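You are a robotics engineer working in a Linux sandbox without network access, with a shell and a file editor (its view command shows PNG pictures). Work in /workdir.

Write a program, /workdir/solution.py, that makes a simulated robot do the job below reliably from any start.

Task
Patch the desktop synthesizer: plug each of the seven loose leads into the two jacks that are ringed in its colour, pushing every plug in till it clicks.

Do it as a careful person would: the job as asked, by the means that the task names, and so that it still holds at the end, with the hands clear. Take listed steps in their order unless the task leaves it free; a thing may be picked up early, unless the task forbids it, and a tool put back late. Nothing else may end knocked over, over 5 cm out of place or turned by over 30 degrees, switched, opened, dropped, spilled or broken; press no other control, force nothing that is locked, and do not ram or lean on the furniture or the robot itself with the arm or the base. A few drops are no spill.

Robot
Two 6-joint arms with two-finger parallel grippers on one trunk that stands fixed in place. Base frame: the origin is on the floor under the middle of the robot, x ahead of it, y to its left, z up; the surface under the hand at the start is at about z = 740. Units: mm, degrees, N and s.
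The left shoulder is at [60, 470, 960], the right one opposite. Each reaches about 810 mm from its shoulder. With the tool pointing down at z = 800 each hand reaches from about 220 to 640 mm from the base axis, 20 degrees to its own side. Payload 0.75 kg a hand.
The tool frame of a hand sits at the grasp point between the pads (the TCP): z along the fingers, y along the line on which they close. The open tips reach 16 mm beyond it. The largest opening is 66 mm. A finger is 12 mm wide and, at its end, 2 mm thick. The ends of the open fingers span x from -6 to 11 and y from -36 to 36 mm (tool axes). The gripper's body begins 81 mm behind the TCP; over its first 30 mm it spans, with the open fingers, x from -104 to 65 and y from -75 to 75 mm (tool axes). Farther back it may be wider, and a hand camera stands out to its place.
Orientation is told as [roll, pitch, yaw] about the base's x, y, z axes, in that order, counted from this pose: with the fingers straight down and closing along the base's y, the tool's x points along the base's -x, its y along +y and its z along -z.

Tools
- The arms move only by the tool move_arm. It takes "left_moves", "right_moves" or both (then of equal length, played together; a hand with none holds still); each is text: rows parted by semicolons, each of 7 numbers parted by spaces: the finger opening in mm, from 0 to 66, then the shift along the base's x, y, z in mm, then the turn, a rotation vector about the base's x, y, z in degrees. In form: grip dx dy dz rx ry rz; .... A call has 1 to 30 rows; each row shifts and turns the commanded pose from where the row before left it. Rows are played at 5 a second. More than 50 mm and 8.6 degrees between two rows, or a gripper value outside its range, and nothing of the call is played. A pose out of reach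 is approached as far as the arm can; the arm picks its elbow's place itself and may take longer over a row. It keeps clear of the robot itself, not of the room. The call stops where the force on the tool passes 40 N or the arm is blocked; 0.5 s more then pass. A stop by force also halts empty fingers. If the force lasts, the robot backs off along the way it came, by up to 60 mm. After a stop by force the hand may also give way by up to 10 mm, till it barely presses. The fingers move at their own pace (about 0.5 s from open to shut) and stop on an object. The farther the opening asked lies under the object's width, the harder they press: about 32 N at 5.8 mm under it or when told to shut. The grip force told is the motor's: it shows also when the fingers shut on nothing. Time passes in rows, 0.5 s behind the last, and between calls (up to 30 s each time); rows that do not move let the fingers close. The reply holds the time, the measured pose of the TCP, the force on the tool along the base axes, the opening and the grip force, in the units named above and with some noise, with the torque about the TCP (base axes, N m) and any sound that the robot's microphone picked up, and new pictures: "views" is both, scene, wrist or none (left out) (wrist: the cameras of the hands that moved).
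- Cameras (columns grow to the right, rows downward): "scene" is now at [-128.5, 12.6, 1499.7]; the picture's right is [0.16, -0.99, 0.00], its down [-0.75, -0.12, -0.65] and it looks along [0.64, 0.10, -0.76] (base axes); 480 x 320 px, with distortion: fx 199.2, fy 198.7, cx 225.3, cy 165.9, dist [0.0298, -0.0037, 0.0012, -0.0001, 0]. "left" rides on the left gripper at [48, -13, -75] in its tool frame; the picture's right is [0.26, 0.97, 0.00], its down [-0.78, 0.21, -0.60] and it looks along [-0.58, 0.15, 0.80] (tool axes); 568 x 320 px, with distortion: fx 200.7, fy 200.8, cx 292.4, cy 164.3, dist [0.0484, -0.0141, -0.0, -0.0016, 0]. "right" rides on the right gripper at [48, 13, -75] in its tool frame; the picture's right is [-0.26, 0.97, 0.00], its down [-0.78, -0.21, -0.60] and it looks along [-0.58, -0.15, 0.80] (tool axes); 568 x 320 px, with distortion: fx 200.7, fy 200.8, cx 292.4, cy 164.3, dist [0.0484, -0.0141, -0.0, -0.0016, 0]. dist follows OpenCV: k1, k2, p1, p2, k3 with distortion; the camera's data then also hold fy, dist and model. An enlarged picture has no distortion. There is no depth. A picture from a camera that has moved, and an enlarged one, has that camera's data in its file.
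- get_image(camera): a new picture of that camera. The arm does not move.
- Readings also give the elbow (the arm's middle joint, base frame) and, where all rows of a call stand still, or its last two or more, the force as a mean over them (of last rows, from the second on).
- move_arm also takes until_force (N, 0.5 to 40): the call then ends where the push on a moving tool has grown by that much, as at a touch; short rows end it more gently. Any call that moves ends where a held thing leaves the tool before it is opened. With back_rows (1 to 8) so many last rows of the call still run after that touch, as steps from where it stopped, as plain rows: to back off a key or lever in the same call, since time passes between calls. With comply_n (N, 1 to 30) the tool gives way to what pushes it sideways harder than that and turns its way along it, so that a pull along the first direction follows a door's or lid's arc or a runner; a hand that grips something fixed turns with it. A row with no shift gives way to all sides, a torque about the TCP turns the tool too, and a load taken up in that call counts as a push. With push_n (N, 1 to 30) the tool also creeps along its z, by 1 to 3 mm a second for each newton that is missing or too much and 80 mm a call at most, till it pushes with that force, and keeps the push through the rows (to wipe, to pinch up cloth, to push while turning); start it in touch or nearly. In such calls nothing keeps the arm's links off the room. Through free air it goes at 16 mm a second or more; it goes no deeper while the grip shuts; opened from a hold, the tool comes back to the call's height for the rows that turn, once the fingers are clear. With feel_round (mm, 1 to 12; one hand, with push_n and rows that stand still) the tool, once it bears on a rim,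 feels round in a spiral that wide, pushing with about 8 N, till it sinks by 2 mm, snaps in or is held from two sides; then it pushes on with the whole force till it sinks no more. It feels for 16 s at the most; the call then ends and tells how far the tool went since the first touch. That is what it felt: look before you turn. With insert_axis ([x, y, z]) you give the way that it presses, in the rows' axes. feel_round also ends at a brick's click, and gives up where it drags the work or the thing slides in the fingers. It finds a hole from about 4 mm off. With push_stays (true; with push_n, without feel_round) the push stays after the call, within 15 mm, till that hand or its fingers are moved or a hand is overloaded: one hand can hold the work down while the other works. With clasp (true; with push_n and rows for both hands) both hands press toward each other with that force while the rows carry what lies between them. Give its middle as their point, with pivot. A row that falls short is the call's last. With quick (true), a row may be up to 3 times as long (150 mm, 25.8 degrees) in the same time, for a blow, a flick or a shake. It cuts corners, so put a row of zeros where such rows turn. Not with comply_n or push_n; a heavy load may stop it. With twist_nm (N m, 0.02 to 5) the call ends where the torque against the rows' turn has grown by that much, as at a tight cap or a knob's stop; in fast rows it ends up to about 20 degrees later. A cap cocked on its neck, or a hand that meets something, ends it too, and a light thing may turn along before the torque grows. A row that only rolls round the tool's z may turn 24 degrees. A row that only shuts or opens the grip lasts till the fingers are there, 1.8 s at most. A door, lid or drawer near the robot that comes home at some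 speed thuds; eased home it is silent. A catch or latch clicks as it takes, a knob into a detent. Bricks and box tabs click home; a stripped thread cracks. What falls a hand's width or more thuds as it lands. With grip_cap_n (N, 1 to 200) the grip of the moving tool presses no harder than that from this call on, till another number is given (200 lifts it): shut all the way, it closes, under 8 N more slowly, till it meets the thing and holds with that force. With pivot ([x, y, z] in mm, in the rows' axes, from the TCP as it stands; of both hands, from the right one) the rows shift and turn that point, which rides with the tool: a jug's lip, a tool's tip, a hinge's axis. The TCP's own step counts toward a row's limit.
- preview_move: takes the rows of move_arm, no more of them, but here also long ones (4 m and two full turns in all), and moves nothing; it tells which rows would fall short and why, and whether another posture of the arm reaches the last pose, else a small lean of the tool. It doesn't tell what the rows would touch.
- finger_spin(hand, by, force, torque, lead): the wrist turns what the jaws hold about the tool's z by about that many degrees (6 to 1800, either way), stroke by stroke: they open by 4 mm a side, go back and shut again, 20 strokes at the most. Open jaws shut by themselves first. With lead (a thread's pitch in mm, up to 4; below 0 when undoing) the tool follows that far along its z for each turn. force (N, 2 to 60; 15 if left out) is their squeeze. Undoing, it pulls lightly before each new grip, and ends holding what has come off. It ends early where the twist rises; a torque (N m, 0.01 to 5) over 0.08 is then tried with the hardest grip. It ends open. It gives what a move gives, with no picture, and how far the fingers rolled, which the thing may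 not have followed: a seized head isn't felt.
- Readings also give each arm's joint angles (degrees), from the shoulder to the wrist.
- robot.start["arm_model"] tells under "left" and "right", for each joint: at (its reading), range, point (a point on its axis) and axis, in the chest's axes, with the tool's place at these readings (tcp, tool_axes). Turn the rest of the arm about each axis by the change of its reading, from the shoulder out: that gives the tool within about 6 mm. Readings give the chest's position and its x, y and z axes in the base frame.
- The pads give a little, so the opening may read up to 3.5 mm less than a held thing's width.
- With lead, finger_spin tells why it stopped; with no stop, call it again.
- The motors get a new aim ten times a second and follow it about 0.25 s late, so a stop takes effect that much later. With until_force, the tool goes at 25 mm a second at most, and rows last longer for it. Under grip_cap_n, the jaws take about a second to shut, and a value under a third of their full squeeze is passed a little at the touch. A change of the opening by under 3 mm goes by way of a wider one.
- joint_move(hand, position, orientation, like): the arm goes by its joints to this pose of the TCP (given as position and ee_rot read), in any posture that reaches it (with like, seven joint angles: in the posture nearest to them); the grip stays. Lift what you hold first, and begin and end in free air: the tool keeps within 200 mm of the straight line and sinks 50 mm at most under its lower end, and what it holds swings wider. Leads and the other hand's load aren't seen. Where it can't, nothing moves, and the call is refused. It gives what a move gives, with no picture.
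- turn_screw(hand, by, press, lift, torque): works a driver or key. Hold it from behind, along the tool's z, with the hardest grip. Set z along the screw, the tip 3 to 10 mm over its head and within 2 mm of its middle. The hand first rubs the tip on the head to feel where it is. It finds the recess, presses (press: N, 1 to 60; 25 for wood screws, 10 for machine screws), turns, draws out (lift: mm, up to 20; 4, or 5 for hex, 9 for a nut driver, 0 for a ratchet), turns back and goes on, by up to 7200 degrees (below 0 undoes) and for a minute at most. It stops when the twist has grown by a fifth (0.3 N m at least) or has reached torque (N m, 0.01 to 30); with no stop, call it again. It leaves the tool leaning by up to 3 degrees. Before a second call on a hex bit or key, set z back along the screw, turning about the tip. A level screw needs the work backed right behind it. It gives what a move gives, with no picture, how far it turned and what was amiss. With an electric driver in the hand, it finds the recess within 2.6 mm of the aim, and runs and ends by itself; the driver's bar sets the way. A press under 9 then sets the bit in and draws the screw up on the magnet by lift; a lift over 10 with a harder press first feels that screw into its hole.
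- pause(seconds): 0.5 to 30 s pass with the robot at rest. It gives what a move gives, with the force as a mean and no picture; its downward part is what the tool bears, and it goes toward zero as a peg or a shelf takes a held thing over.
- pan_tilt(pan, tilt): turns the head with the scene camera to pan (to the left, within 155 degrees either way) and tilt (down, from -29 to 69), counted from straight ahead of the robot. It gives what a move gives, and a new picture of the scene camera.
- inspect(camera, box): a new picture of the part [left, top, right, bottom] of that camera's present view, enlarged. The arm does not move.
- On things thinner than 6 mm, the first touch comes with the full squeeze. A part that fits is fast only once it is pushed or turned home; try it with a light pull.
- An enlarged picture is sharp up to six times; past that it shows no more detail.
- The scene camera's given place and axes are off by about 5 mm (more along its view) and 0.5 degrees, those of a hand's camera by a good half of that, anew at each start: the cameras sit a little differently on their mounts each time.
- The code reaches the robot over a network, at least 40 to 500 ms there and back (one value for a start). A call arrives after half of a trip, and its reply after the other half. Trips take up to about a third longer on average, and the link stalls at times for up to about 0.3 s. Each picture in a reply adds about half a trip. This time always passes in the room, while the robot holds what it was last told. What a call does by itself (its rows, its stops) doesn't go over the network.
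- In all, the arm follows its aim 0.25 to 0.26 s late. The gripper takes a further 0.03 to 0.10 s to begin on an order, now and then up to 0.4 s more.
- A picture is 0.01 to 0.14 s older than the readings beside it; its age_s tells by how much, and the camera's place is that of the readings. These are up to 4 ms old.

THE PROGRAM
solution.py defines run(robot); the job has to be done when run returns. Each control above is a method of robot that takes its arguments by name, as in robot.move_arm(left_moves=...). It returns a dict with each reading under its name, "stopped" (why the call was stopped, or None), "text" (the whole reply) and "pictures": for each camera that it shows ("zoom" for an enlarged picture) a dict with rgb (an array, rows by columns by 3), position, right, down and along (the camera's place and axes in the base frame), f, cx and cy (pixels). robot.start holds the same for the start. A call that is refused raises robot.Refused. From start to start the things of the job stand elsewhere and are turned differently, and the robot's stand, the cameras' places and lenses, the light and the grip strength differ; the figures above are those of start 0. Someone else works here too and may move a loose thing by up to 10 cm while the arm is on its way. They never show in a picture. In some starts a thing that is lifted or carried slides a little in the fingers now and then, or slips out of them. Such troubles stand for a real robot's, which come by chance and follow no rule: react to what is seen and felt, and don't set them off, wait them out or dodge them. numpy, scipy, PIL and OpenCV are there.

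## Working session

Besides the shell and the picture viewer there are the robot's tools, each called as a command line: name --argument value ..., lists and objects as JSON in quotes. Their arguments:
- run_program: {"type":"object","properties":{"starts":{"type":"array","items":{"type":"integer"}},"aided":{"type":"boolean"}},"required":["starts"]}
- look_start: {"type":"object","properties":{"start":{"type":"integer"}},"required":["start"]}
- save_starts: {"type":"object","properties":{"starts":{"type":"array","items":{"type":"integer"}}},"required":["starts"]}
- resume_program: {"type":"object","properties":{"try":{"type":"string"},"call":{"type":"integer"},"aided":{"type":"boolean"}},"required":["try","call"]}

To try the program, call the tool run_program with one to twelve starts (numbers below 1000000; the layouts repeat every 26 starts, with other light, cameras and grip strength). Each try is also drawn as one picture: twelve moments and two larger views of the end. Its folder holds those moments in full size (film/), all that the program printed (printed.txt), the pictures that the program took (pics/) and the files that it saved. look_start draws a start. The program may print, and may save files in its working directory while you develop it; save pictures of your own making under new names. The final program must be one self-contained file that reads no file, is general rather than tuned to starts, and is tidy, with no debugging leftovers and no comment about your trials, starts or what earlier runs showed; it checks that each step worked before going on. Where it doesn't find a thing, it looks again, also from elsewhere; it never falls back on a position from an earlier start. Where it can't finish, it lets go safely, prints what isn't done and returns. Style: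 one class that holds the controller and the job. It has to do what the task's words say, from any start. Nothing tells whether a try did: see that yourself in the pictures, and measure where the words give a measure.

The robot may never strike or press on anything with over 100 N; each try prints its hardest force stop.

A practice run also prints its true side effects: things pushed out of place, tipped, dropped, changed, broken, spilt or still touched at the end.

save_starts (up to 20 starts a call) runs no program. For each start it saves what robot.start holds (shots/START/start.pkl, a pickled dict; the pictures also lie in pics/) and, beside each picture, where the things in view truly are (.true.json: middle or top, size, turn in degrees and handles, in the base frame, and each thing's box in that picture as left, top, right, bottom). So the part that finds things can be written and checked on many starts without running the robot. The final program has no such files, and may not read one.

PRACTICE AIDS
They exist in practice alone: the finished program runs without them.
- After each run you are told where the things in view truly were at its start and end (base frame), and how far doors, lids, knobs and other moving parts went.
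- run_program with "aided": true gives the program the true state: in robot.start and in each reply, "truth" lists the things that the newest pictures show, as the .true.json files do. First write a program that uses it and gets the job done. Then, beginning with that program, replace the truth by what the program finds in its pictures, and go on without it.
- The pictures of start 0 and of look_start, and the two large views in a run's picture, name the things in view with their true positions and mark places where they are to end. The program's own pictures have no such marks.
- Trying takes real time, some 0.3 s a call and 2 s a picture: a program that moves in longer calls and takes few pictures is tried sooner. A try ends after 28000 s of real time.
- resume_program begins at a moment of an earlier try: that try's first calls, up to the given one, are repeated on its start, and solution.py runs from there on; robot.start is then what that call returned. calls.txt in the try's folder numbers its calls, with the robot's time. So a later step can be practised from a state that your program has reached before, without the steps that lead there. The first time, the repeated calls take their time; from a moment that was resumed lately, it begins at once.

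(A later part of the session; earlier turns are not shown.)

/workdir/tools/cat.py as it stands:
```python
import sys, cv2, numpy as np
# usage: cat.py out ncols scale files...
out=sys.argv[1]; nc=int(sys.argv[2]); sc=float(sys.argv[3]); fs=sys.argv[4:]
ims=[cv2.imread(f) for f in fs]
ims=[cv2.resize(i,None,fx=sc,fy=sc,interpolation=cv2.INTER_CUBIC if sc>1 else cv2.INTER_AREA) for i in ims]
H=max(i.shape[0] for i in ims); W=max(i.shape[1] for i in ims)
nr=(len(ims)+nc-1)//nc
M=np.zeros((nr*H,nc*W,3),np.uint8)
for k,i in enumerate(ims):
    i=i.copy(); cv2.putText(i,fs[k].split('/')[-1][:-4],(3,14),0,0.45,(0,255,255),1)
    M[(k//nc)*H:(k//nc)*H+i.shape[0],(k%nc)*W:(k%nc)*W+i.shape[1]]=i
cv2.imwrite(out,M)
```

```bash
cd /workdir; cat src/a_math.py src/b_kin.py
```

```text
import collections
import itertools

import cv2
import numpy as np
from scipy.optimize import least_squares
from scipy.spatial.transform import Rotation

# The robot.
HANDS = ('left', 'right')
SHOULDER = {'left': np.array([60., 470., 960.]), 'right': np.array([60., -470., 960.])}
JOINT_SIGNS = {'left': np.array([-1, 1, 1, -1, 1, -1]), 'right': np.ones(6)}
TOOL_DOWN = np.diag([-1., 1., -1.])
UPPER_ARM, UPPER_ARM_ANGLE = np.hypot(300, 59.55), np.degrees(np.arctan2(59.55, 300))
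FOREARM, HAND_LENGTH = 300., 199.7
FRICTION = np.array([0.33, 0.56, 0.42, 0.04, 0.08, 0.2])  # degrees that a moving joint trails its command
TRIM = np.array([0.6, 0.8, 0.8, 3., 1., 3.])  # and by how much that may vary
STIFFNESS = np.array([75., 255., 215., 16., 70., 10.])  # N m per radian
STAND_FRONT, STAND_TOP = 176., 835.
TABLE = 740.
AHEAD, UP = np.eye(3)[::2]
WORKSPACE = np.array([[200., -730.], [690., 590.]])

# The synthesizer, about the middle of its jacks: x toward the knobs, y to the left.
PANEL_HEIGHT = 43.
JACKS = np.array([[-21. + 42 * row, 120. - 30 * col, 0.] for row in (0, 1) for col in range(9)])
RING = 12.
HUES = {'red': 2, 'orange': 25, 'yellow': 50, 'green': 128, 'blue': 222, 'purple': 278}
BOUNCE_HUE = 4.  # light thrown back by the wood shifts warm colours this far toward red

# A plug, along its axis from the middle of its body.
TIP, FRONT, GRIP, REAR, TAIL = 26., 12., -6., -13., -21.
PLUG_RADIUS, PIN_RADIUS, TIP_RADIUS = 5.2, 1.6, 0.8
HEXAGON = np.array([(0, 6 * np.cos(a), 6 * np.sin(a)) for a in np.radians(np.arange(0, 360, 60))])
# Its outline: place along the axis, radius, share of the radius to the side, and which end (0 for the flanks).
OUTLINE = np.array([(along, radius, side, 0) for side in (-1, 1) for along, radius in
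                    [(a, 5.75) for a in np.linspace(-11, 10, 8)] + [(-16, 3.5), (-18, 3.2), (-20, 2.9), (-24, 1.8)]]
                   + [(FRONT, 5.6, side, 1) for side in np.linspace(-0.7, 0.7, 8)]
                   + [(REAR, 5.6, side, -1) for side in (-0.9, -0.8, 0.8, 0.9)])
LEAD_HANG = 355.  # from the grip on one plug to the tip of the other
SLACK = 215.  # a lying plug this near to its mate's jack is not dragged

# Ways to take a lying plug: tilt toward its pin, roll of the hand, lean about its axis, and skew that shutting takes out.
MOVING = np.array(list(itertools.product((-35, -25, -15, 0, 15, 25, 35), (0, 180), (0, -12, 12), (0,))), float)
PLUGGING = np.array(list(itertools.product((30, 35, 40, 44), (180,), (0, -12, 12), range(-36, 37, 12))), float)
AZIMUTHS = np.arange(-100, 101, 5.)  # of the fingers over the panel

Plug = collections.namedtuple('Plug', 'middle yaw')


class Trouble(Exception):
    """A step has not worked."""


def turn(axis, degrees):
    """Rotation matrices about the x (0), y (1) or z (2) axis."""
    a = np.radians(degrees)
    R = np.zeros(np.shape(a) + (3, 3))
    i, j = (axis + 1) % 3, (axis + 2) % 3
    R[..., axis, axis] = 1
    R[..., i, i] = R[..., j, j] = np.cos(a)
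    R[..., j, i] = np.sin(a)
    R[..., i, j] = -np.sin(a)
    return R


def rotvec(R):
    return np.degrees(Rotation.from_matrix(R).as_rotvec())


def rotmat(vector):
    return Rotation.from_rotvec(np.radians(vector)).as_matrix()


def wrap(degrees):
    return (np.asarray(degrees) + 180) % 360 - 180


def norm(v):
    return np.linalg.norm(v, axis=-1)


def heading(degrees):
    return turn(2, degrees)[..., 0]


def bearing(v):
    return np.degrees(np.arctan2(v[..., 1], v[..., 0]))


def ramp(x, low, high):
    return np.clip((x - low) / (high - low), 0, 1)


def circle(radius, count):
    return radius * heading(np.arange(count) * 360 / count)


def camera_axes(picture):
    u, _, v = np.linalg.svd(np.array([picture['right'], picture['down'], picture['along']], float).T)
    return u @ v


def pixels(picture, Q):
    """Pixel coordinates of points given in the camera's frame."""
    depth = np.maximum(Q[..., 2], 1)
    x, y = Q[..., 0] / depth, Q[..., 1] / depth
    if 'dist' in picture:
        k1, k2, p1, p2, k3 = picture['dist']
        r = np.minimum(x * x + y * y, 3.2)
        g = 1 + r * (k1 + r * (k2 + r * k3))
        x, y = x * g + 2 * p1 * x * y + p2 * (r + 2 * x * x), y * g + p1 * (r + 2 * y * y) + 2 * p2 * x * y
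    return np.stack([picture['cx'] + picture['f'] * x, picture['cy'] + picture.get('fy', picture['f']) * y], -1)


def project(picture, P):
    return pixels(picture, (P - picture['position']) @ camera_axes(picture))


def in_view(picture, uv):
    return ((uv >= 0) & (uv <= np.array(picture['rgb'].shape[1::-1]) - 1)).all(-1)


def sample(image, uv):
    """Bilinear values of an image at pixel coordinates; zero outside."""
    flat = uv.reshape(-1, uv.shape[-2], 2).astype(np.float32)
    return cv2.remap(image, flat, None, cv2.INTER_LINEAR).reshape(uv.shape[:-1] + image.shape[2:])


def plan_grid(low, high, step, z):
    """Points of a level plane, rows along x and columns along y."""
    X, Y = np.meshgrid(np.arange(low[0], high[0], step), np.arange(low[1], high[1], step), indexing='ij')
    return np.stack([X, Y, np.full_like(X, z)], -1)


def plan_view(pictures, P):
    """What the pictures show at these points; later pictures cover earlier ones."""
    view = np.zeros(P.shape, np.float32)
    for picture in pictures:
        uv = project(picture, P)
        seen = in_view(picture, uv)
        view[seen] = sample(picture['rgb'], uv)[seen]
    return view


def forward(hand, q):
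    """Tool position and axes for joint angles (waist, shoulder, elbow, forearm roll, pitch, roll)."""
    R = turn(2, q[..., 0])
    p = SHOULDER[hand] + (R @ turn(1, q[..., 1] + UPPER_ARM_ANGLE))[..., 2] * UPPER_ARM
    R = R @ turn(1, q[..., 1] + q[..., 2])
    p = p + R[..., 2] * FOREARM
    R = R @ wrist_axes(q[..., 3:])
    return p + R[..., 2] * HAND_LENGTH, R


def wrist_axes(wrist):
    return turn(2, wrist[..., 0]) @ turn(1, wrist[..., 1]) @ turn(2, wrist[..., 2])


def arm_angles(hand, position, point):
    """Waist, shoulder and elbow that bring a point of the forearm's frame nearest to a position."""
    w = position - SHOULDER[hand]
    radius = np.sqrt(np.maximum(norm(w[..., :2]) ** 2 - point[..., 1] ** 2, 1))
    length = np.hypot(point[..., 0], point[..., 2])
    bend = np.arccos(np.clip((radius ** 2 + w[..., 2] ** 2 - UPPER_ARM ** 2 - length ** 2) / (2 * UPPER_ARM * length), -1, 1))
    lean = np.arctan2(radius, w[..., 2]) - np.arctan2(length * np.sin(bend), UPPER_ARM + length * np.cos(bend))
    return np.stack([bearing(w) - np.degrees(np.arctan2(point[..., 1], radius)), np.degrees(lean) - UPPER_ARM_ANGLE,
                     np.degrees(bend - np.arctan2(point[..., 0], point[..., 2])) + UPPER_ARM_ANGLE], -1)


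def inverse(hand, p, R):
    """Joint angles for a tool pose, with the elbow up and a positive wrist pitch."""
    arm = arm_angles(hand, p - R[..., 2] * HAND_LENGTH, UP * FOREARM)
    M = np.swapaxes(turn(2, arm[..., 0]) @ turn(1, arm[..., 1] + arm[..., 2]), -1, -2) @ R
    wrist = [bearing(M[..., 2]), np.degrees(np.arccos(np.clip(M[..., 2, 2], -1, 1))),
             np.degrees(np.arctan2(M[..., 2, 1], -M[..., 2, 0]))]
    return np.concatenate([arm, np.stack(wrist, -1)], -1)


def steer(hand, point, position, wrist):
    """Joint angles that bring a point of the tool to a position with the wrist's angles given."""
    offset = UP * FOREARM + wrist_axes(wrist) @ (UP * HAND_LENGTH + point)
    return np.concatenate([arm_angles(hand, position, offset), wrist], -1)


def sag(q):
    """What has to be added to joint angles so that the soft joints come to rest there."""
    forearm = turn(1, q[1] + q[2])
    moment = np.cross(UP, (forearm @ wrist_axes(q[3:]))[:, 2])
    upper, lower = np.sin(np.radians(q[1] + UPPER_ARM_ANGLE)), forearm[0, 2]
    return -np.array([0, 0.25 * upper + 0.85 * lower + 0.27 * moment[1], 0.66 * lower,
                      moment @ forearm[:, 2], 0.32 * moment @ (forearm @ turn(2, q[3]))[:, 1], 0])


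def strain(q):
    """Cost of a posture: it rises toward the joints' ends and the straight wrist, and is infinite past them."""
    parts = np.stack([ramp(q[..., 1], 60, 68.5), ramp(q[..., 2], 55, 34), ramp(q[..., 2], 150, 165),
                      ramp(abs(q[..., 3]), 145, 165), ramp(q[..., 4], 27, 13), ramp(q[..., 4], 100, 118),
                      ramp(abs(q[..., 5]), 150, 166)])
    return np.where(parts.max(0) < 1, (parts ** 2).sum(0), np.inf)


def tool_axes(azimuth, tilt, roll, lean=0.):
    """Fingers tilted from straight down toward the azimuth; at roll 0 the hand camera is underneath."""
    return turn(2, azimuth) @ turn(0, lean) @ turn(1, 180 - np.asarray(tilt)) @ turn(2, roll)


def grip_point(R):
    """Where a lying plug's axis crosses the pads when the fingertips touch the table with these axes."""
    rise = R[..., 2, 0]
    return np.stack([3.6 - 3.3 * rise, 0 * rise, 11 + 1.3 * abs(rise)], -1)


def holding(tilt, roll):
    """A plug's axes and middle in tool axes, once it is picked up with this tilt and roll."""
    R = tool_axes(0., tilt, roll)
    return np.swapaxes(R, -1, -2), grip_point(R) - GRIP * R[..., 0, :]


def lying(yaw, lean=0.):
    return turn(2, yaw) @ turn(0, lean)


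def standing(azimuth):
    """Axes of a plug with its pin down and the fingers pointing toward the azimuth."""
    return turn(2, azimuth + 180) @ turn(1, 90.)


def tool_pose(held, middle, axes):
    """The tool's pose that gives a held plug this middle and these axes."""
    R = axes @ np.swapaxes(held[0], -1, -2)
    return middle - (R @ held[1][..., None])[..., 0], R


def grasp_pose(middle, yaw, grasp):
    """The tool's pose with the open fingers round a lying plug."""
    tilt, roll, lean, skew = grasp.T
    return tool_pose(holding(tilt, roll), middle + GRIP * (heading(yaw) - heading(yaw + skew)), lying(yaw + skew, lean))


def finger_points(gap):
    """Corners of both fingers' cross-sections from the tip back, in tool axes."""
    sections = (((-1.3, 8.5), 1.2, 16), ((-4.6, 10.5), 6, 6), ((-8, 12.5), 11.3, -5), ((-14, 17), 14, -16),
                ((-21, 22), 18, -28), ((-28, 28), 22, -42), ((-18, 18), 22, -70))
    return np.array([[(x, side * (gap / 2 + y), z) for xs, thickness, z in sections for x in xs for y in (0, thickness)]
                     for side in (-1, 1)])


def hand_points(gap):
    """Points on the outline of the fingers, the gripper, its cameras and the wrist, in tool axes."""
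    bar = [(x, y, z) for x in (-16, 16) for z in (-76, -100) for y in (-75, -50, 50, 75)]
    body = [(x, y, z) for y in (-21, 0, 21) for x, z in ((-104, -95), (-106, -112), (-82, -102), (-60, -108), (-80, -135),
                                                          (48, -72), (65, -81), (60, -100), (-30, -150), (30, -150))]
    return np.vstack([*finger_points(gap), bar, body])


def pose_cost(hand, p, R, gap, boxes):
    """Cost of tool poses: the posture's strain and the hand's nearness to the table and to boxes (axes, origin, low, high)."""
    cost = strain(inverse(hand, p, R))
    reached = np.isfinite(cost)
    points = hand_points(gap)
    P = p[reached][:, None] + points @ np.swapaxes(R[reached], -1, -2)
    room = np.where(points[:, 2] < -20, P[..., 2] - TABLE, np.inf)
    for axes, origin, low, high in boxes:
        Q = (P - origin) @ axes
        outside = np.maximum(low - Q, Q - high)
        room = np.minimum(room, norm(np.maximum(outside, 0)) + np.minimum(outside.max(-1), 0))
    margin = 2 + 0.06 * norm(points - [4, 0, 16])
    cost[reached] += (np.maximum(8 - (room - margin).min(-1), 0) / 8) ** 2
    return cost


def paced(hand, path, speed):
    """Rows along a dense joint path, at most speed mm apart, that start and end gently."""
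    p, R = forward(hand, path)
    steps = np.max([norm(np.diff(p, axis=0)) / speed, norm(rotvec(R[1:] @ np.swapaxes(R[:-1], 1, 2))) / 8,
                    abs(np.diff(path, axis=0)).max(1) / 11], 0)
    done = np.r_[0, np.cumsum(steps + 1e-9)]
    k = np.arange(int(np.ceil(done[-1] + 1.1)))
    share = np.minimum(np.minimum(0.6 * (k + 1), 0.3 + 0.45 * k[::-1]), 1)
    marks = np.cumsum(share) / share.sum() * done[-1]
    return np.stack([np.interp(marks, done, joint) for joint in path.T], -1)
```

```bash
cd /workdir; cat src/c_see.py
```

```text
def unit(v):
    return v / np.maximum(norm(v), 1e-6)[..., None]


def hsv(rgb):
    rgb = np.asarray(rgb, np.float32)
    out = cv2.cvtColor(rgb.reshape(-1, 1, 3), cv2.COLOR_RGB2HSV).reshape(rgb.shape)
    return out[..., 0], out[..., 1], out[..., 2]


def table_colour(rgb, guess):
    """The commonest colour near the guess."""
    flat = rgb.reshape(-1, 3)[::7].astype(float)
    for tolerance in (8, 5, 4):
        near = flat[(unit(flat) @ unit(guess) > np.cos(np.radians(tolerance))) & (norm(flat) > 0.4 * norm(guess))]
        if len(near) > len(flat) / 20:
            guess = np.median(near, 0)
    return guess


def hue_window(hue, own, others):
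    """One at the own hue, falling to zero about halfway to the nearest other hue on either side."""
    gaps = (np.array(others) - own) % 360
    offset = wrap(hue - own)
    return ramp(np.where(offset > 0, offset / min(gaps.min(), 75), -offset / min(360 - gaps.max(), 75)), 0.62, 0.36)


def lead_map(rgb, palette, name):
    """Three channels for a view of the table: the lead's colour, the grey of a pin, and how pale things are."""
    cast = table_colour(rgb, palette['table']) / palette['table']
    hue, saturation, value = hsv(cv2.GaussianBlur(rgb.astype(np.float32), (0, 0), 0.7))
    known = {key: hsv(colour * cast) for key, colour in palette.items()}
    hues = {key: h - BOUNCE_HUE * (key in ('orange', 'yellow')) for key, (h, _, _) in known.items() if key != 'white'}
    grey = ramp(saturation / known['table'][1], 0.85, 0.6)
    light = value / known[name][2]
    if name == 'white':
        colour = ramp(saturation / known['table'][1], 0.75, 0.55) * ramp(light, 0.33, 0.47)
    else:
        least = 0.3 if name == 'orange' else 0.08
        colour = hue_window(hue, hues.pop(name), list(hues.values()))
        colour *= ramp(saturation / known[name][1], 0.35, 0.55) * ramp(light, least, 1.6 * least)
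    return np.dstack([colour, grey, 1 - saturation / known['table'][1]]).astype(np.float32)


def patch(along, across):
    return np.array([[a, b, 0.] for a in along for b in across])


def plug_likeness(look, centres, yaws):
    """Scores lying plugs: a thick body with free sides, a cable at one end and a pin at the other."""
    def at(along, across, channel=0):
        return look(centres[:, None] + patch(along, across) @ np.swapaxes(turn(2, yaws), -1, -2))[..., channel]

    length = (-10, -5, 0, 5, 10)
    body = at(length, (-3.5, 0, 3.5)).mean(1) ** 2 * (1 - at(length, (-10, 10)).mean(1))
    neck = at((-15, -18, -21), (0,)).mean(1) * (1 - at((-19, -22), (-7, 7)).mean(1))
    nose = (1 - at((19, 22), (-5, 5)).mean(1)) * (1 - 0.7 * at((31, 35), (-1.5, 1.5)).mean(1))
    pin = np.clip(1.5 * at((18, 20, 22), (0,), 1).mean(1) - at((19, 22), (-5, 5), 1).mean(1), 0, 1)
    cable = at((-25, -29, -33, -37), np.arange(-9, 9.1, 1.5)).reshape(len(centres), 4, -1)
    cable = np.minimum(1.5 * (cable.max(2) - cable.mean(2)), 1).mean(1)
    return body * nose * (0.4 + 0.6 * neck) * (0.4 + 0.6 * cable) * (0.5 + 0.5 * pin)


def find_plugs(maps, P):
    """Lying plugs in a 1 mm plan view of one colour: (score, middle of the body, heading of the pin), best first."""
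    thick = cv2.GaussianBlur(maps[..., 0], (0, 0), 3)
    thick *= thick - cv2.GaussianBlur(maps[..., 0], (0, 0), 9) > 0.2
    seeds = P[::2, ::2][thick[::2, ::2] > 0.6]
    if not len(seeds):
        return []
    seeds = seeds[::len(seeds) // 900 + 1]
    centres, yaws = np.repeat(seeds, 36, 0), np.tile(np.arange(36) * 10., len(seeds))
    scores = plug_likeness(lambda Q: sample(maps, (Q - P[0, 0])[..., 1::-1]), centres, yaws)
    found = []
    while scores.max() > 0.3:
        near = norm(centres - centres[scores.argmax()]) < 17
        weight = np.clip(scores - 0.85 * scores.max(), 0, None) * near * (abs(wrap(yaws - yaws[scores.argmax()])) < 45)
        found.append((scores.max(), weight @ centres / weight.sum(), bearing(weight @ heading(yaws))))
        scores[near] = 0
    return found


def climb(score, spread, counts):
    """The change with the best score, by random search under a Gaussian prior."""
    random, mean, covariance = np.random.default_rng(0), np.zeros(len(spread)), np.diag(spread ** 2)
    for count in counts:
        changes = random.multivariate_normal(mean, covariance, count)
        best = changes[np.argsort(0.5 * ((changes / spread) ** 2).sum(1) - score(changes))[:50]]
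        mean, covariance = best.mean(0), np.cov(best.T) * 1.5 + np.diag((spread * 0.015) ** 2)
    return mean


def plug_rim(eye, middles, pins, swell, margin):
    """Points just inside and just outside the outline of plugs (rows) as seen from the eye."""
    along, radius, across, ahead = OUTLINE.T
    radius = radius + swell[:, None] * (radius > 5)
    centres = middles[:, None] + along[:, None] * pins[:, None]
    sight = unit(centres - eye)
    side = unit(np.cross(pins[:, None], sight))
    onward = np.cross(sight, side) * ahead[:, None]
    bulge = abs((sight * pins[:, None]).sum(-1)) * np.sqrt(1 - across ** 2)
    rim = centres + radius[..., None] * (side * across[:, None] + onward * bulge[..., None])
    outward = np.where(ahead[:, None] == 0, side * across[:, None], onward)
    return rim - margin * outward, rim + margin * outward


def fit_plug(picture, colour, shown, axes, middle, spread):
    """Fits a plug's outline to a map of its colour, where that is not hidden.

    spread: along, across and up in mm, pitch and yaw in degrees. Gives its axes, its middle and the agreement.
    """
    def moved(changes):
        return axes @ turn(2, changes[..., 4]) @ turn(1, changes[..., 3]), middle + changes[..., :3] @ axes.T

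    def agreement(changes):
        R, middles = moved(changes)
        inner, outer = (sample(image, project(picture, P))
                        for P in plug_rim(picture['position'], middles, R[..., 0], changes[:, 5], margin))
        weight = inner[..., 1] * outer[..., 1]
        return (weight * (inner[..., 0] - outer[..., 0])).sum(1), weight.sum(1)

    spread, found = np.r_[spread, 0.25], np.zeros(6)
    for margin, counts in ((1.8, (2000, 1000, 500, 500)), (0.7, (500,) * 7)):
        blur = 0.7 * margin * picture['f'] / norm(middle - picture['position'])
        image = np.dstack([cv2.GaussianBlur(colour, (0, 0), blur), shown])
        narrow = np.minimum(spread, [1.5, 1.5, 4, 8, 4, 1]) if margin < 1 else spread
        found = found + climb(lambda changes: 3 * agreement(found + changes)[0], narrow, counts)
    (total,), (weight,) = agreement(found[None])
    return *moved(found), total / max(weight, 10) / 0.85


def plug_edges(eye):
    """The edges of a plug that show from an eye, in its own axes: points, directions, and body (0), pin (1) or tip (2)."""
    sides = np.roll(HEXAGON, -1, 0) - HEXAGON
    facing = unit(HEXAGON + sides / 2) @ eye > PLUG_RADIUS
    rows = []
    for k, (corner, side) in enumerate(zip(HEXAGON, sides)):
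        if facing[k] or facing[k - 1]:
            rows += [(*corner + along * AHEAD, *AHEAD, 0) for along in np.arange(-10, 11.5, 1.5)]
        if facing[k] != (eye[0] > FRONT):
            rows += [(*corner + share * side + FRONT * AHEAD, *side / 6, 0) for share in np.linspace(0.12, 0.88, 7)]
    across = unit(np.cross(AHEAD, eye))
    end = TIP * AHEAD + TIP_RADIUS * unit(eye * [0, 1, 1]) * np.sign(TIP - eye[0])
    rows += [(*along * AHEAD + radius * across, *AHEAD, 1) for along in range(18, 24) for radius in (-PIN_RADIUS, PIN_RADIUS)]
    rows += [(*end + aside * across, *across, 2) for aside in np.linspace(-0.3, 0.3, 7)]
    rows = np.array(rows)
    return rows[:, :3], rows[:, 3:6], rows[:, 6].astype(int)


def seek_edges(picture, images, axes, middle, reach):
    """A plug's edges that show within reach of where they are expected: points, kinds, normals and pixels."""
    points, directions, kinds = plug_edges((picture['position'] - middle) @ axes)
    uv, onward, core = (project(picture, middle + P @ axes.T)
                        for P in (points, points + 0.1 * directions, points * AHEAD - (directions[:, :1] == 0) * AHEAD))
    along = unit(onward - uv)
    normals = along[:, ::-1] * [1, -1]
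    normals *= np.sign(((uv - core) * normals).sum(1))[:, None]
    steps = np.linspace(-1, 1, 41) * np.where(kinds == 2, 2.5, reach)[:, None] * picture['f'] / norm(middle - picture['position'])
    profiles = np.mean([sample(images, (uv + k * along)[:, None] + steps[..., None] * normals[:, None]) for k in (-1, 0, 1)], 0)
    slopes = np.gradient(profiles[..., :4], axis=1) / np.diff(steps)[:, :1, None]
    strength = cv2.GaussianBlur(np.where(kinds[:, None] > 0, -100 * slopes[..., 3], norm(slopes[..., :3])), (9, 1), 1.5)
    peaks, heights = strength.argmax(1), strength.max(1)
    weights = np.clip(strength - 0.6 * heights[:, None], 1e-9, None) * (abs(np.arange(41) - peaks[:, None]) < 10)
    seen = uv + normals * ((weights * steps).sum(1) / weights.sum(1))[:, None]
    good = (heights > 2.5) & (abs(peaks - 20) < 17) & (profiles[..., 4].min(1) > 0.9)
    return points[good], kinds[good], normals[good], seen[good]


def gauge_plug(picture, pale, shown, axes, middle, spread):
    """The exact pose of a near plug from its edges: how many of them agree, its axes and its middle."""
    def moved(x):
        return axes @ turn(2, x[4]) @ turn(1, x[3]) @ turn(0, x[5]), middle + axes @ x[:3]

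    def residuals(x):
        R, centre = moved(x)
        off = ((project(picture, centre + points @ R.T) - seen) * normals).sum(1)
        return np.r_[off / np.array([0.12, 0.2, 0.12])[kinds] * norm(middle - picture['position']) / picture['f'], x / spread]

    images, found = np.dstack([cv2.GaussianBlur(picture['rgb'].astype(np.float32), (0, 0), 0.6), pale, shown]), np.zeros(6)
    for reach in (1.4, 1., 0.7):
        points, kinds, normals, seen = seek_edges(picture, images, *moved(found), reach)
        fit = least_squares(residuals, found, loss='cauchy', f_scale=1.5 + 6 * (reach > 1), max_nfev=12)
        found = fit.x
    return np.exp(-fit.fun[:-6] ** 2 / 2).sum(), *moved(found)


def match_plug(picture, pale, shown, axes, middle, pitch):
    """The best gauging of a plug whose roll is unknown and whose pitch is known only to so many degrees."""
    return max((gauge_plug(picture, pale, shown, axes @ turn(1, tilt) @ turn(0, roll), middle, (3, 2, 4, pitch, 3, 20))
                for roll in range(-20, 40, 10) for tilt in (0, pitch)), key=lambda fit: fit[0])


def finger_mask(picture, fingers):
    """One where a picture is not covered by these fingers (sets of corners)."""
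    shown = np.ones(picture['rgb'].shape[:2], np.float32)
    for corners in fingers:
        hull = cv2.convexHull(np.round(project(picture, corners)).astype(np.int32))
        cv2.fillConvexPoly(shown, hull, 0)
        cv2.polylines(shown, [hull], True, 0, int(2 * picture['f'] / norm(corners[0] - picture['position'])) + 1)
    return shown


def find_grid(pictures):
    """The pose of the field of jacks, as bright discs on a dark panel, and how well it shows."""
    step, pad = 2., 70
    P = plan_grid(WORKSPACE[0], WORKSPACE[1], step, TABLE + PANEL_HEIGHT)
    radius = np.hypot(*np.mgrid[-9:10, -9:10]) * step
    inner, outer = radius < RING - 1, (radius > RING + 1) & (radius < RING + 5)
    discs = cv2.filter2D(np.log(plan_view(pictures, P).max(2) + 20), -1, inner / inner.sum() - outer / outer.sum())
    rows, columns = discs.shape
    discs = np.pad(np.clip(discs, -1, 0.5), pad)
    best = (-np.inf, None)
    for yaw in np.arange(-45, 45.1, 1.5):
        offsets = np.round(JACKS @ turn(2, yaw).T / step).astype(int) + pad
        score = sum(discs[i:i + rows, j:j + columns] for i, j, _ in offsets)
        if score.max() > best[0]:
            best = (score.max(), (turn(2, yaw), P[np.unravel_index(score.argmax(), score.shape)]))
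    return best[1], best[0] / len(JACKS)


def ring_maps(rgb, palette):
    """For a view of the panel: a map of each ring colour and of the dark ground."""
    hue, saturation, value = hsv(cv2.GaussianBlur(rgb.astype(np.float32), (0, 0), 0.7))
    known = {name: hsv(colour) for name, colour in palette.items() if name != 'table'}
    light = value / np.median([v for _, _, v in known.values()])
    maps = {'dark': ramp(light, 0.55, 0.4) * ramp(saturation, 0.55, 0.4)}
    for name, (h, s, _) in known.items():
        if name == 'white':
            maps[name] = ramp(saturation, 0.42, 0.3) * ramp(light, 0.42, 0.6)
        else:
            others = [other[0] for key, other in known.items() if key not in (name, 'white')]
            maps[name] = hue_window(hue, h, others) * ramp(saturation / s, 0.45, 0.65) * ramp(light, 0.12, 0.22)
    return {name: m.astype(np.float32) for name, m in maps.items()}


def nudged(pose, change, pivot):
    """A pose after shifts and turns (six numbers each) about a pivot."""
    R = rotmat(change[..., 3:])
    return R @ pose[0], R @ (pose[1] - pivot) + pivot + change[..., :3]


def seek_rings(picture, maps, rings, pose, pivot, spread):
    """A rough pose of the panel by random search about a guess."""
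    names = list(maps)
    stack = np.stack([np.pad(maps[name], 1) for name in names])
    points = np.vstack([JACKS[jack] + circle(r, 8) for jack in rings for r in (RING - 3, RING + 2.3)])
    layers = np.repeat([names.index(key) for name in rings.values() for key in (name, 'dark')], 8)
    weights = np.tile(np.repeat([1, 0.3], 8), len(rings))

    def score(changes):
        R, t = nudged(pose, changes, pivot)
        uv = project(picture, points @ np.swapaxes(R, 1, 2) + t[:, None])
        u, v = (np.clip(uv[..., k] + 1.5, 0, stack.shape[2 - k] - 1).astype(int) for k in (0, 1))
        return stack[layers, v, u] @ weights

    return nudged(pose, climb(score, spread, (2500, 2000) + (600,) * 7), pivot)


def ring_edges(picture, maps, rings, pose, reach):
    """Where the rings' outer edges show: their jacks, outward directions and pixels."""
    value, outward = picture['rgb'].max(2).astype(np.float32), circle(1, 48)
    radii, found = RING + np.linspace(-reach - 0.8, reach + 0.8, 41), []
    for jack, name in rings.items():
        uv = project(picture, (JACKS[jack] + outward[:, None] * radii[:, None]) @ pose[0].T + pose[1])
        inside, dark = sample(maps[name], uv), sample(maps['dark'], uv)
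        fall = cv2.GaussianBlur(-np.diff(sample(value, uv)), (7, 1), 1.5)
        for k in np.flatnonzero(in_view(picture, uv).all(1)):
            m = fall[k, 4:-4].argmax() + 4
            if min(inside[k, :m].max(), dark[k, m + 1:].max()) > 0.7 and fall[k, m] > 0:
                weight = np.clip(fall[k, m - 4:m + 5] - 0.4 * fall[k, m], 0, None)
                at = m + 0.5 + weight @ np.arange(-4, 5) / weight.sum()
                found.append([*JACKS[jack], *outward[k], *(np.interp(at, np.arange(41), side) for side in uv[k].T)])
    return np.split(np.array(found).reshape(-1, 8), [3, 6], 1)


def fit_rings(picture, maps, rings, pose, pivot, spread):
    """The exact pose of the panel from its rings' edges, and how many edge points agree with it."""
    for reach in (2.5, 1.2):
        centres, outward, seen = ring_edges(picture, maps, rings, pose, reach)
        if len(seen) < 25:
            return pose, 0
        ahead, behind = (project(picture, (centres + RING * outward + side * np.cross(UP, outward)) @ pose[0].T + pose[1])
                         for side in (0.1, -0.1))
        normals = unit(ahead - behind)[:, ::-1] * [1, -1]

        def residuals(x):
            R, t = nudged(pose, x[:6], pivot)
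            off = project(picture, (centres + (RING + x[6]) * outward) @ R.T + t) - seen
            return np.r_[(off * normals).sum(1), 0.5 * x[:6] / spread, 2 * x[6]]

        fit = least_squares(residuals, np.zeros(7), loss='cauchy', f_scale=0.7, max_nfev=20)
        pose = nudged(pose, fit.x[:6], pivot)
    return pose, int((abs(fit.fun[:-7]) < 1).sum())


def sight_finger(picture, corners):
    """The direction in which a dark fingertip's upper corner truly shows, or None if it does not stand out."""
    half = int(0.07 * picture['f'])
    outline = project(picture, corners)
    corner = np.round(outline[2])
    drawn = np.zeros((2 * half + 1,) * 2, np.uint8)
    cv2.fillConvexPoly(drawn, cv2.convexHull(np.round((outline - corner + half) * 16).astype(np.int32)), 255, cv2.LINE_AA, 4)
    window = cv2.getRectSubPix(picture['rgb'].max(2).astype(np.float32), (4 * half + 1,) * 2, tuple(corner))
    low, high = np.percentile(window, (8, 70))
    dark = ramp((window - low) / max(high - low, 1), 0.7, 0.3).astype(np.float32)
    likeness = cv2.matchTemplate(dark, drawn.astype(np.float32), cv2.TM_CCOEFF_NORMED)
    if likeness.max() < 0.97:
        return None
    weight = np.clip(likeness - likeness.max() + 0.02, 0, None)
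    u, v = outline[2] + (np.indices(weight.shape)[::-1] * weight).sum((1, 2)) / weight.sum() - half
    return camera_axes(picture) @ unit(np.array([u - picture['cx'], v - picture['cy'], picture['f']]))
```

```bash
cd /workdir; ls runs/025_start0 | head -20; grep -v " miss \|seen\|panel \|exact\|offset\|push\| tip " runs/025_start0/out.txt | cut -c1-200 | head -220
```

```text
calls.txt
film
film.png
notes.pkl
out.txt
pics
printed.txt
s0015.jpg
s0039.jpg
s0054.jpg
s0077.jpg
s0096.jpg
s0119.jpg
s0142.jpg
s0160.jpg
s0184.jpg
s0208.jpg
s0226.jpg
s0250.jpg
s0266.jpg
  13 == blue t=4.7 real=17 seated=[]
  16  plugging 0.4 ['right', Plug(middle=array([346.5, -65.2, 745.2]), yaw=70.0), array([ 40., 180.,   0.,  12.]), 3]
  19    spot [350.6 -60.8 740.9] 70.36 pitch 18.73 agree 0.93 mount [ 0.2  1.6 -0. ]
  21    spot [346.4 -61.2 737.6] 67.63 pitch 4.19 agree 0.94 mount [ 1.7  1.3 -3.4]
  23    gap 10.5
  24    held [-0.9 -0.  -0.7] pitch 2.78 count 62 needed 25 angle 47.22 
  26    azimuth 20.0 oblique -25.71 glide [-0.8 -0.4  1. ]
  29    held [-0.4 -0.2  1.3] pitch -2.67 count 46 needed 54 angle 49.89 
  34    heard snap move_arm
  37 == blue t=38.7 real=90 seated=[3]
  39  plugging inf []
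  39  laying 1.39 ['right', Plug(middle=array([323.4, -34.7, 745.2]), yaw=160.0), array([  0., 180.,   0.,   0.]), Plug(middle=array([ 363.5, -145.9,  745.2]), yaw=-96.23721581313856), None]
  42    spot [317.9 -17.9 744.9] 159.1 pitch 2.5 agree 0.95 mount [ 1.6  1.2 -3.3]
  44    spot [317.5 -20.6 745.7] 158.55 pitch 6.56 agree 0.94 mount [ 1.6  1.3 -3.2]
  46    gap 9.2
  47    held [ 1.   1.7 -2.6] pitch 15.41 count 62 needed 25 angle 74.4 
  52 == blue t=60.2 real=135 seated=[3]
  54  plugging 1.54 ['right', Plug(middle=array([ 365.2, -156.2,  745.2]), yaw=-109.99999999999999), array([ 40., 180.,   0.,  24.]), 14]
  57    spot [ 357.9 -142.   736.8] -102.04 pitch -0.89 agree 0.85 mount [ 1.7  1.3 -3.3]
  59    spot [ 357.7 -144.3  733.6] -101.46 pitch 12.32 agree 0.91 mount [ 1.6  1.2 -3.2]
  61    gap 9.2
  62    held [ 2.7 -0.1 -1.4] pitch 4.4 count 64 needed 25 angle 45.61 
  64    azimuth 15.0 oblique -23.75 glide [-0.8 -0.3  1. ]
  67    held [-0.2  0.   1. ] pitch -1.04 count 42 needed 49 angle 46.65 
  72    heard snap move_arm
  75 == green t=88.9 real=207 seated=[3, 14]
  78  plugging inf []
  78  laying 0.99 ['right', Plug(middle=array([ 469.6, -229.3,  745.2]), yaw=-155.67798071187138), array([-15.,   0.,  12.,   0.]), Plug(middle=array([ 363.5, -145.9,  745.2]), yaw=-82.5), array([324.
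  81    spot [ 465.7 -210.7  742.3] -154.85 pitch 16.64 agree 0.92 mount [ 1.6  1.2 -3.2]
  83    spot [ 463.  -212.3  740.8] -153.78 pitch 13.92 agree 0.88 mount [ 1.6  1.2 -3.2]
  85    gap 10.0
  86    held [ 4.  -0.6 -6.7] pitch 1.49 count 45 needed 25 angle 103.51 
  94 == green t=125.0 real=280 seated=[3, 14]
  96  plugging 0.26 ['left', Plug(middle=array([313.6, 110.3, 745.2]), yaw=80.0), array([ 40., 180.,   0.,   0.]), 5]
  99    spot [304.4 119.8 743.5] 77.11 pitch 13.68 agree 0.91 mount [-3.3  0.  -1.1]
 101    spot [307.7 121.6 740.5] 77.6 pitch 7.61 agree 0.91 mount [-3.4  0.  -1.1]
 103    gap 10.3
 104    held [ 1.6 -0.1 -1. ] pitch 3.22 count 68 needed 25 angle 46.77 
 106    azimuth -35.0 oblique 26.95 glide [-0.8  0.4  1. ]
 109    held [0.  0.1 0.3] pitch -2.51 count 40 needed 49 angle 49.29 
 114    heard snap move_arm
 117 == green t=153.6 real=341 seated=[3, 5, 14]
 119  plugging 0.24 ['right', Plug(middle=array([ 352. , -165.1,  745.2]), yaw=-59.99999999999999), array([ 40., 180.,   0.,   0.]), 1]
 122    spot [ 344.7 -149.6  736.9] -56.33 pitch 0.32 agree 0.84 mount [ 1.6  1.2 -3.2]
 124    spot [ 345.4 -152.4  736.1] -53.77 pitch 20.12 agree 0.83 mount [ 1.6  1.2 -3.2]
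 126    gap 10.5
 127    held [0.3 0.1 0.8] pitch 15.5 count 62 needed 25 angle 34.31 
 129    azimuth 45.0 oblique -4.42 glide [-0.8 -0.5  1. ]
 132    held [-0.2 -0.   0.1] pitch -3.16 count 53 needed 62 angle 37.47 
 137    heard snap move_arm
 140 == white t=181.8 real=410 seated=[1, 3, 5, 14]
 143  plugging inf []
 143  laying 2.37 ['right', Plug(middle=array([ 397.9, -367.9,  745.2]), yaw=-161.88071306070879), array([-35.,   0., -12.,   0.]), Plug(middle=array([ 406.9, -291.5,  745.2]), yaw=-82.5), array([355.
 146    spot [ 388.5 -368.7  743.2] -165.48 pitch -1.0 agree 0.85 mount [ 1.6  1.2 -3.2]
 148    spot [ 382.9 -363.7  739.2] -164.55 pitch -2.94 agree 0.87 mount [ 1.6  1.2 -3.1]
 149    STOP stopped in row 4 (right hand): the force on the tool passed its limit at 44 N (the reading
 150    gap 9.8
 151    held [-2.6  0.1 -2.9] pitch -0.35 count 59 needed 25 angle 125.35 
 158 == white t=212.2 real=465 seated=[1, 3, 5, 14]
 160  plugging 0.33 ['right', Plug(middle=array([357.2, -41.5, 745.2]), yaw=70.0), array([ 40., 180.,   0.,  12.]), 8]
 163    spot [361.1 -36.7 745.4] 73.81 pitch 4.01 agree 0.71 mount [ 1.6  1.2 -3.1]
 165    spot [357.3 -36.3 742.2] 75.42 pitch 1.05 agree 0.69 mount [ 1.6  1.2 -3.2]
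 167    gap 10.2
 168    held [-2.6  0.2 -1.4] pitch 1.78 count 51 needed 25 angle 48.22 
 170    azimuth 10.0 oblique -23.78 glide [-0.9 -0.3  1. ]
 173    held [ 2.8 -0.   0.9] pitch -14.61 count 39 needed 45 angle 63.02 
 179    heard snap move_arm
 182 == white t=243.7 real=537 seated=[1, 3, 5, 8, 14]
 184  plugging 0.7 ['right', Plug(middle=array([ 395.8, -307.6,  745.2]), yaw=-70.0), array([ 40., 180.,   0.,   0.]), 17]
 187    spot [ 388.2 -291.8  744.3] -71.32 pitch -2.78 agree 0.84 mount [ 1.6  1.2 -3.2]
 189    spot [ 388.5 -293.9  740.8] -69.73 pitch 11.11 agree 0.86 mount [ 1.6  1.2 -3.2]
 191    gap 9.2
 192    held [1.4 0.1 0.9] pitch 6.02 count 62 needed 25 angle 43.99 
 194    azimuth 65.0 oblique 33.69 glide [-0.3 -0.9  1. ]
 197    held [-0.2 -0.1  0.4] pitch -4.8 count 48 needed 56 angle 48.77 
 203    heard snap move_arm
 206 == purple t=272.9 real=618 seated=[1, 3, 5, 8, 14, 17]
 209  plugging inf []
 209  laying 2.0 ['left', Plug(middle=array([508.6, 236.3, 745.2]), yaw=24.716304289862883), array([ 15., 180.,   0.,   0.]), Plug(middle=array([336.1,  62.3, 745.2]), yaw=97.5), array([ 387.2, -233.6
 212    spot [503.  245.2 738.6] 25.59 pitch 3.56 agree 0.92 mount [-3.4  0.1 -1. ]
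 214    spot [505.6 247.5 740.1] 26.62 pitch -1.75 agree 0.99 mount [-3.6  0.1 -0.7]
 216    gap 10.5
 217    held [ 3.7 -0.4 -1.1] pitch 3.09 count 71 needed 25 angle 71.92 
 224 == purple t=304.0 real=703 seated=[1, 3, 5, 8, 14, 17]
 226  plugging 0.16 ['right', Plug(middle=array([ 353.5, -156.7,  745.2]), yaw=-50.000000000000014), array([ 40., 180.,   0.,   0.]), 6]
 229    spot [ 345.7 -139.   738.6] -49.03 pitch -10.85 agree 0.89 mount [ 1.6  1.2 -3.2]
 231    spot [ 346.5 -141.2  735.7] -45.11 pitch 14.99 agree 0.94 mount [ 1.6  1.2 -3.2]
 233    gap 10.5
 234    held [ 0.   0.1 -1.4] pitch 4.17 count 65 needed 25 angle 45.82 
 236    azimuth 15.0 oblique -24.05 glide [-0.8 -0.3  1. ]
 239    held [0.2 0.  0.1] pitch -0.91 count 45 needed 57 angle 46.73 
 245    heard snap move_arm
 246    STOP stopped in row 2 (right hand): the force on the tool passed its limit at 40 N (the reading
purple lead: stopped in row 2 (right hand): the force on the tool passed its limit at 40 N (the readings are from after the stop); the commanded pose is now the measured one
 248 == purple t=334.9 real=785 seated=[1, 3, 5, 6, 8, 14, 17]
 250  plugging inf []
 250  laying 2.02 ['right', Plug(middle=array([353.3,  55.3, 745.2]), yaw=-140.0), array([-25.,   0.,   0.,   0.]), Plug(middle=array([ 359.4, -206.9,  745.2]), yaw=-100.93494882292201), None]
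 253    spot [345.1  70.6 744.2] -135.49 pitch 3.04 agree 0.87 mount [ 1.6  1.2 -3.2]
 255    spot [349.9  68.7 760.7] -135.4 pitch 4.78 agree 0.73 mount [ 1.6  1.2 -3.2]
 257    gap 9.2
 258    held [ 1.7 -2.3 -3.6] pitch 26.28 count 31 needed 25 angle 87.68 
 264 == purple t=363.7 real=894 seated=[1, 3, 5, 6, 8, 14, 17]
 274 == purple t=363.7 real=906 seated=[1, 3, 5, 6, 8, 14, 17]
 284 == purple t=363.7 real=921 seated=[1, 3, 5, 6, 8, 14, 17]
 294 == purple t=363.7 real=933 seated=[1, 3, 5, 6, 8, 14, 17]
 304 == purple t=363.7 real=946 seated=[1, 3, 5, 6, 8, 14, 17]
 314 == red t=363.7 real=958 seated=[1, 3, 5, 6, 8, 14, 17]
 317  plugging inf []
 317  laying 3.07 ['right', Plug(middle=array([ 481.7, -456. ,  745.2]), yaw=-154.32837991816194), array([-35.,   0.,   0.,   0.]), Plug(middle=array([331.9, -89.5, 745.2]), yaw=-82.5), array([316.5, 
 320    spot [ 476.1 -453.1  737.5] -156.06 pitch -2.58 agree 0.87 mount [ 1.6  1.2 -3.2]
 322    spot [ 470.2 -451.3  737.5] -154.71 pitch -5.76 agree 0.89 mount [ 1.6  1.2 -3.2]
 324    gap 10.5
 325    held [ 0.6 -0.3 -2.8] pitch -3.7 count 49 needed 25 angle 128.69 
 332 == red t=409.2 real=1074 seated=[1, 3, 5, 6, 8, 14, 17]
 334  plugging 0.1 ['left', Plug(middle=array([312. , 182.3, 745.2]), yaw=70.0), array([ 40., 180.,   0.,   0.]), 0]
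 337    spot [302.9 193.9 743.4] 72.69 pitch 16.06 agree 0.9 mount [-3.6  0.1 -0.6]
 339    spot [307.3 195.4 738.2] 73.52 pitch 7.42 agree 0.88 mount [-3.6  0.1 -0.6]
 341    gap 10.5
 342    held [ 3.4  0.  -0.9] pitch 2.38 count 73 needed 25 angle 47.63 
 344    azimuth -30.0 oblique 23.96 glide [-0.8  0.3  1. ]
 347    held [0.  0.  0.2] pitch -2.39 count 49 needed 58 angle 50.02 
 352    heard snap move_arm
 355 == red t=438.8 real=1181 seated=[0, 1, 3, 5, 6, 8, 14, 17]
 357  plugging 2.41 ['left', Plug(middle=array([350.9, -87. , 745.2]), yaw=-80.00000000000003), array([ 35., 180.,   0.,   0.]), 11]
 360    spot [351.1 -76.9 741.4] -73.33 pitch 5.52 agree 0.85 mount [-3.6  0.1 -0.5]
 362    spot [353.5 -76.8 739.4] -72.7 pitch 1.83 agree 0.87 mount [-3.6  0.1 -0.5]
 364    gap 9.2
 365    held [-1.5 -0.3 -1.6] pitch 9.13 count 49 needed 25 angle 45.83 
 367    azimuth -95.0 oblique -40.91 glide [-0.   0.9  1. ]
 370    held [-3.3  1.8  6.6] pitch -7.87 count 23 needed 26 angle 53.74 
 376    MISS slide -0.91
 380    held [-2.  -4.7 -6.9] pitch 12.99 count 23 needed 34 angle 32.74 
 386    MISS slide -0.11
 390    held [-0.6 -2.   1.7] pitch 44.83 count 26 needed 29 angle 11.01 
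 396    MISS slide 0.21
 400    held [-1.6  1.1  2.3] pitch -8.47 count 27 needed 30 angle 54.34 
 406    MISS slide -0.17
 410    held [-3.3 -0.5  8.4] pitch 45.44 count 25 needed 29 angle 12.76 
 416    MISS slide -0.02
 419    STOP stopped in row 11 (left hand): the force on the tool passed its limit at 40 N (the reading
red lead: the plug has not clicked in
 422 == red t=524.0 real=1538 seated=[0, 1, 3, 5, 6, 8, 14, 17]
 424  plugging inf []
 424  laying 2.36 ['left', Plug(middle=array([358.1, -79.2, 745.2]), yaw=-134.80009999433463), array([  0., 180.,  12.,   0.]), Plug(middle=array([328.4, 212.6, 745.2]), yaw=111.90539687148653), None]
 427    spot [348.6 -67.7 759.1] -104.28 pitch 9.62 agree 0.95 mount [-3.6  0.1 -0.5]
 429    spot [348.1 -66.2 760.7] -103.92 pitch -8.58 agree 0.89 mount [-3.6  0.1 -0.5]
 431    gap 0.0
red lead: the fingers do not hold the plug
 434 == red t=540.1 real=1612 seated=[0, 1, 3, 5, 6, 8, 14, 17]
 436  plugging 5.04 ['right', Plug(middle=array([351.7, -73.5, 745.2]), yaw=-118.45723202602231), array([ 30., 180.,  12.,  36.]), 11]
 439    spot [339.1 -56.2 748.6] -113.62 pitch -24.85 agree 0.81 mount [ 1.6  1.2 -3.2]
 441    spot [342.7 -55.7 744.9] -126.63 pitch -32.67 agree 0.69 mount [ 1.6  1.2 -3.2]
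 443    gap 0.0
red lead: the fingers do not hold the plug
 446 == red t=555.3 real=1692 seated=[0, 1, 3, 5, 6, 8, 14, 17]
 448  plugging 4.13 ['left', Plug(middle=array([343.6, -76.1, 745.2]), yaw=-110.0), array([ 35., 180.,   0.,  24.]), 11]
 451    spot [343.6 -67.9 744.3] -104.25 pitch 0.36 agree 0.71 mount [-3.6  0.1 -0.5]
 453    spot [346.6 -67.4 734.6] -98.09 pitch 27.43 agree 0.58 mount [-3.6  0.1 -0.5]
 454    STOP stopped in row 6 (left hand): the force on the tool passed its limit at 48 N (the readings
 455    gap 1.3
red lead: the fingers do not hold the plug
 458 == red t=571.3 real=1780 seated=[0, 1, 3, 5, 6, 8, 14, 17]
 460  plugging 3.34 ['left', Plug(middle=array([344.4, -74.5, 745.2]), yaw=-109.99999999999999), array([ 35., 180.,   0.,  36.]), 11]
 463    spot [344.2 -64.9 743.2] -103.82 pitch -2.06 agree 0.86 mount [-3.6  0.1 -0.5]
 465    spot [346.6 -63.3 740.9] -99.23 pitch 0.12 agree 0.83 mount [-3.6  0.1 -0.5]
 467    gap 10.2
 468    held [-1.1 -0.2 -4.7] pitch 4.77 count 44 needed 25 angle 50.27 
 470    azimuth -90.0 oblique -35.91 glide [-0.1  0.9  1. ]
 473    held [-0.6  0.7  1.4] pitch -4.55 count 31 needed 40 angle 54.78 
 479    MISS slide -3.35
 483    held [ 0.2 -0.2 -3.6] pitch 0.27 count 27 needed 28 angle 50.01 
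 489    MISS slide 0.09
 493    held [-0.2 -0.  -3.5] pitch 3.72 count 28 needed 25 angle 46.55 SLIP
 498    heard snap move_arm
 501 == orange t=623.9 real=2010 seated=[0, 1, 3, 5, 6, 8, 11, 14, 17]
 504  plugging inf []
 504  laying 1.8 ['left', Plug(middle=array([384.7, 401. , 745.2]), yaw=-30.000000000000025), array([ 15., 180., -12.,   0.]), Plug(middle=array([344.1,  93.6, 745.2]), yaw=97.5), array([ 383.2, -203.
 507    spot [386.7 404.1 747. ] -29.58 pitch 4.2 agree 0.89 mount [-3.5  0.1 -0.6]
 509    spot [386.6 405.4 744.2] -28.05 pitch 1.27 agree 0.92 mount [-3.6  0.1 -0.6]
 511    gap 10.3
 512    held [ 2.2 -0.1 -2.4] pitch 2.78 count 74 needed 25 angle 72.22 
 520 == orange t=658.5 real=2084 seated=[0, 1, 3, 5, 6, 8, 11, 14, 17]
 522  plugging 2.58 ['right', Plug(middle=array([346.6,  77.6, 745.2]), yaw=90.0), array([ 30., 180.,   0., -12.]), 15]
 525    spot [343.   93.2 749.9] 85.19 pitch 3.21 agree 0.75 mount [ 1.6  1.2 -3.2]
 527    spot [340.5  91.8 749.9] 83.56 pitch 6.2 agree 0.8 mount [ 1.6  1.2 -3.3]
 529    gap 10.5
 530    held [  3.7   6.5 -30.2] pitch -3.22 count 48 needed 25 angle 63.23 
orange lead: the rings do not show clearly
 537 == orange t=688.5 real=2164 seated=[0, 1, 3, 5, 6, 8, 11, 14, 17]
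 547  plugging inf []
 547  laying 2.22 ['right', Plug(middle=array([325.6,  37.7, 745.2]), yaw=111.19023538538833), array([0., 0., 0., 0.]), Plug(middle=array([ 371.3, -205.4,  745.2]), yaw=-82.5), array([332.2,  92.1, 74
 550    spot [319.4  53.9 749.3] 105.89 pitch 15.66 agree 0.79 mount [ 1.7  1.2 -3.3]
 552    spot [318.9  51.4 750.9] 105.07 pitch 19.59 agree 0.82 mount [ 1.7  1.2 -3.3]
 554    gap 10.5
 555    held [-0.2 -0.7 -0.3] pitch 12.87 count 48 needed 25 angle 77.02 
 562 == orange t=722.6 real=2267 seated=[0, 1, 3, 5, 6, 8, 11, 14, 17]
 564  plugging 1.99 ['right', Plug(middle=array([ 378. , -222. ,  745.2]), yaw=-69.99999999999999), array([ 35., 180.,  12.,   0.]), 15]
 567    spot [ 368.3 -204.6  747.7] -69.96 pitch -0.15 agree 0.88 mount [ 1.7  1.2 -3.3]
 569    spot [ 370.4 -206.   741.3] -62.4 pitch 21.44 agree 0.89 mount [ 1.7  1.2 -3.3]
 571    gap 9.2
 572    held [-0.7  0.1 -7.2] pitch 19.2 count 60 needed 25 angle 35.42 
 574    azimuth 75.0 oblique 38.58 glide [-0.1 -0.9  1. ]
 577    held [ 0.4 -0.  -0.8] pitch -7.65 count 41 needed 40 angle 43.1 SLIP
 585    STOP stopped in row 3 (right hand): the force on the tool passed its limit at 40 N (the reading
orange lead: stopped in row 3 (right hand): the force on the tool passed its limit at 40 N (the readings are from after the stop); the commanded pose is now the measured one
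 590 == orange t=761.5 real=2402 seated=[0, 1, 3, 5, 6, 8, 11, 14, 17]
 592  plugging 2.64 ['right', Plug(middle=array([ 378. , -216.3,  745.2]), yaw=-80.00000000000003), array([ 30., 180.,   0.,  24.]), 15]
 595    spot [ 370.8 -196.4  744.6] -81.36 pitch 2.62 agree 0.9 mount [ 1.7  1.2 -3.3]
 597    spot [ 367.2 -199.   742.4] -83.4 pitch -0.33 agree 0.93 mount [ 1.7  1.2 -3.4]
 599    STOP stopped in row 2 (right hand): the force on the tool passed its limit at 40 N (the reading
 600    gap 0.0
orange lead: the fingers do not hold the plug
 603 == orange t=777.0 real=2431 seated=[0, 1, 3, 5, 6, 8, 11, 14, 17]
 605  plugging 2.69 ['right', Plug(middle=array([356. , -29.3, 745.2]), yaw=59.99999999999999), array([ 35., 180.,  12.,   0.]), 15]
 608    spot [360.3 -22.  745.3] 61.97 pitch 1.72 agree 0.58 mount [ 1.7  1.2 -3.4]
 609    STOP stopped in row 5 (right hand): the force on the tool passed its limit at 40 N (the reading
orange lead: stopped in row 5 (right hand): the force on the tool passed its limit at 40 N (the readings are from after the stop); the commanded pose is now the measured one
 611 == orange t=788.1 real=2454 seated=[0, 1, 3, 5, 6, 8, 11, 14, 17]
 613  plugging 2.56 ['right', Plug(middle=array([ 376. , -218.2,  745.2]), yaw=-90.00000000000001), array([ 35., 180.,  12.,  12.]), 15]
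 616    spot [ 366.7 -198.3  746.1] -86.1 pitch -2.78 agree 0.89 mount [ 1.7  1.2 -3.4]
```

```bash
cd /workdir; python3 tools/cat.py tmp/a.png 3 1.0 runs/025_start0/s0142.jpg runs/025_start0/s0226.jpg runs/025_start0/s0250.jpg runs/025_start0/s0266.jpg runs/025_start0/s0357.jpg runs/025_start0/s0424.jpg runs/025_start0/s0522.jpg runs/025_start0/s0564.jpg runs/025_start0/s0605.jpg
```

```text
(no output)
```

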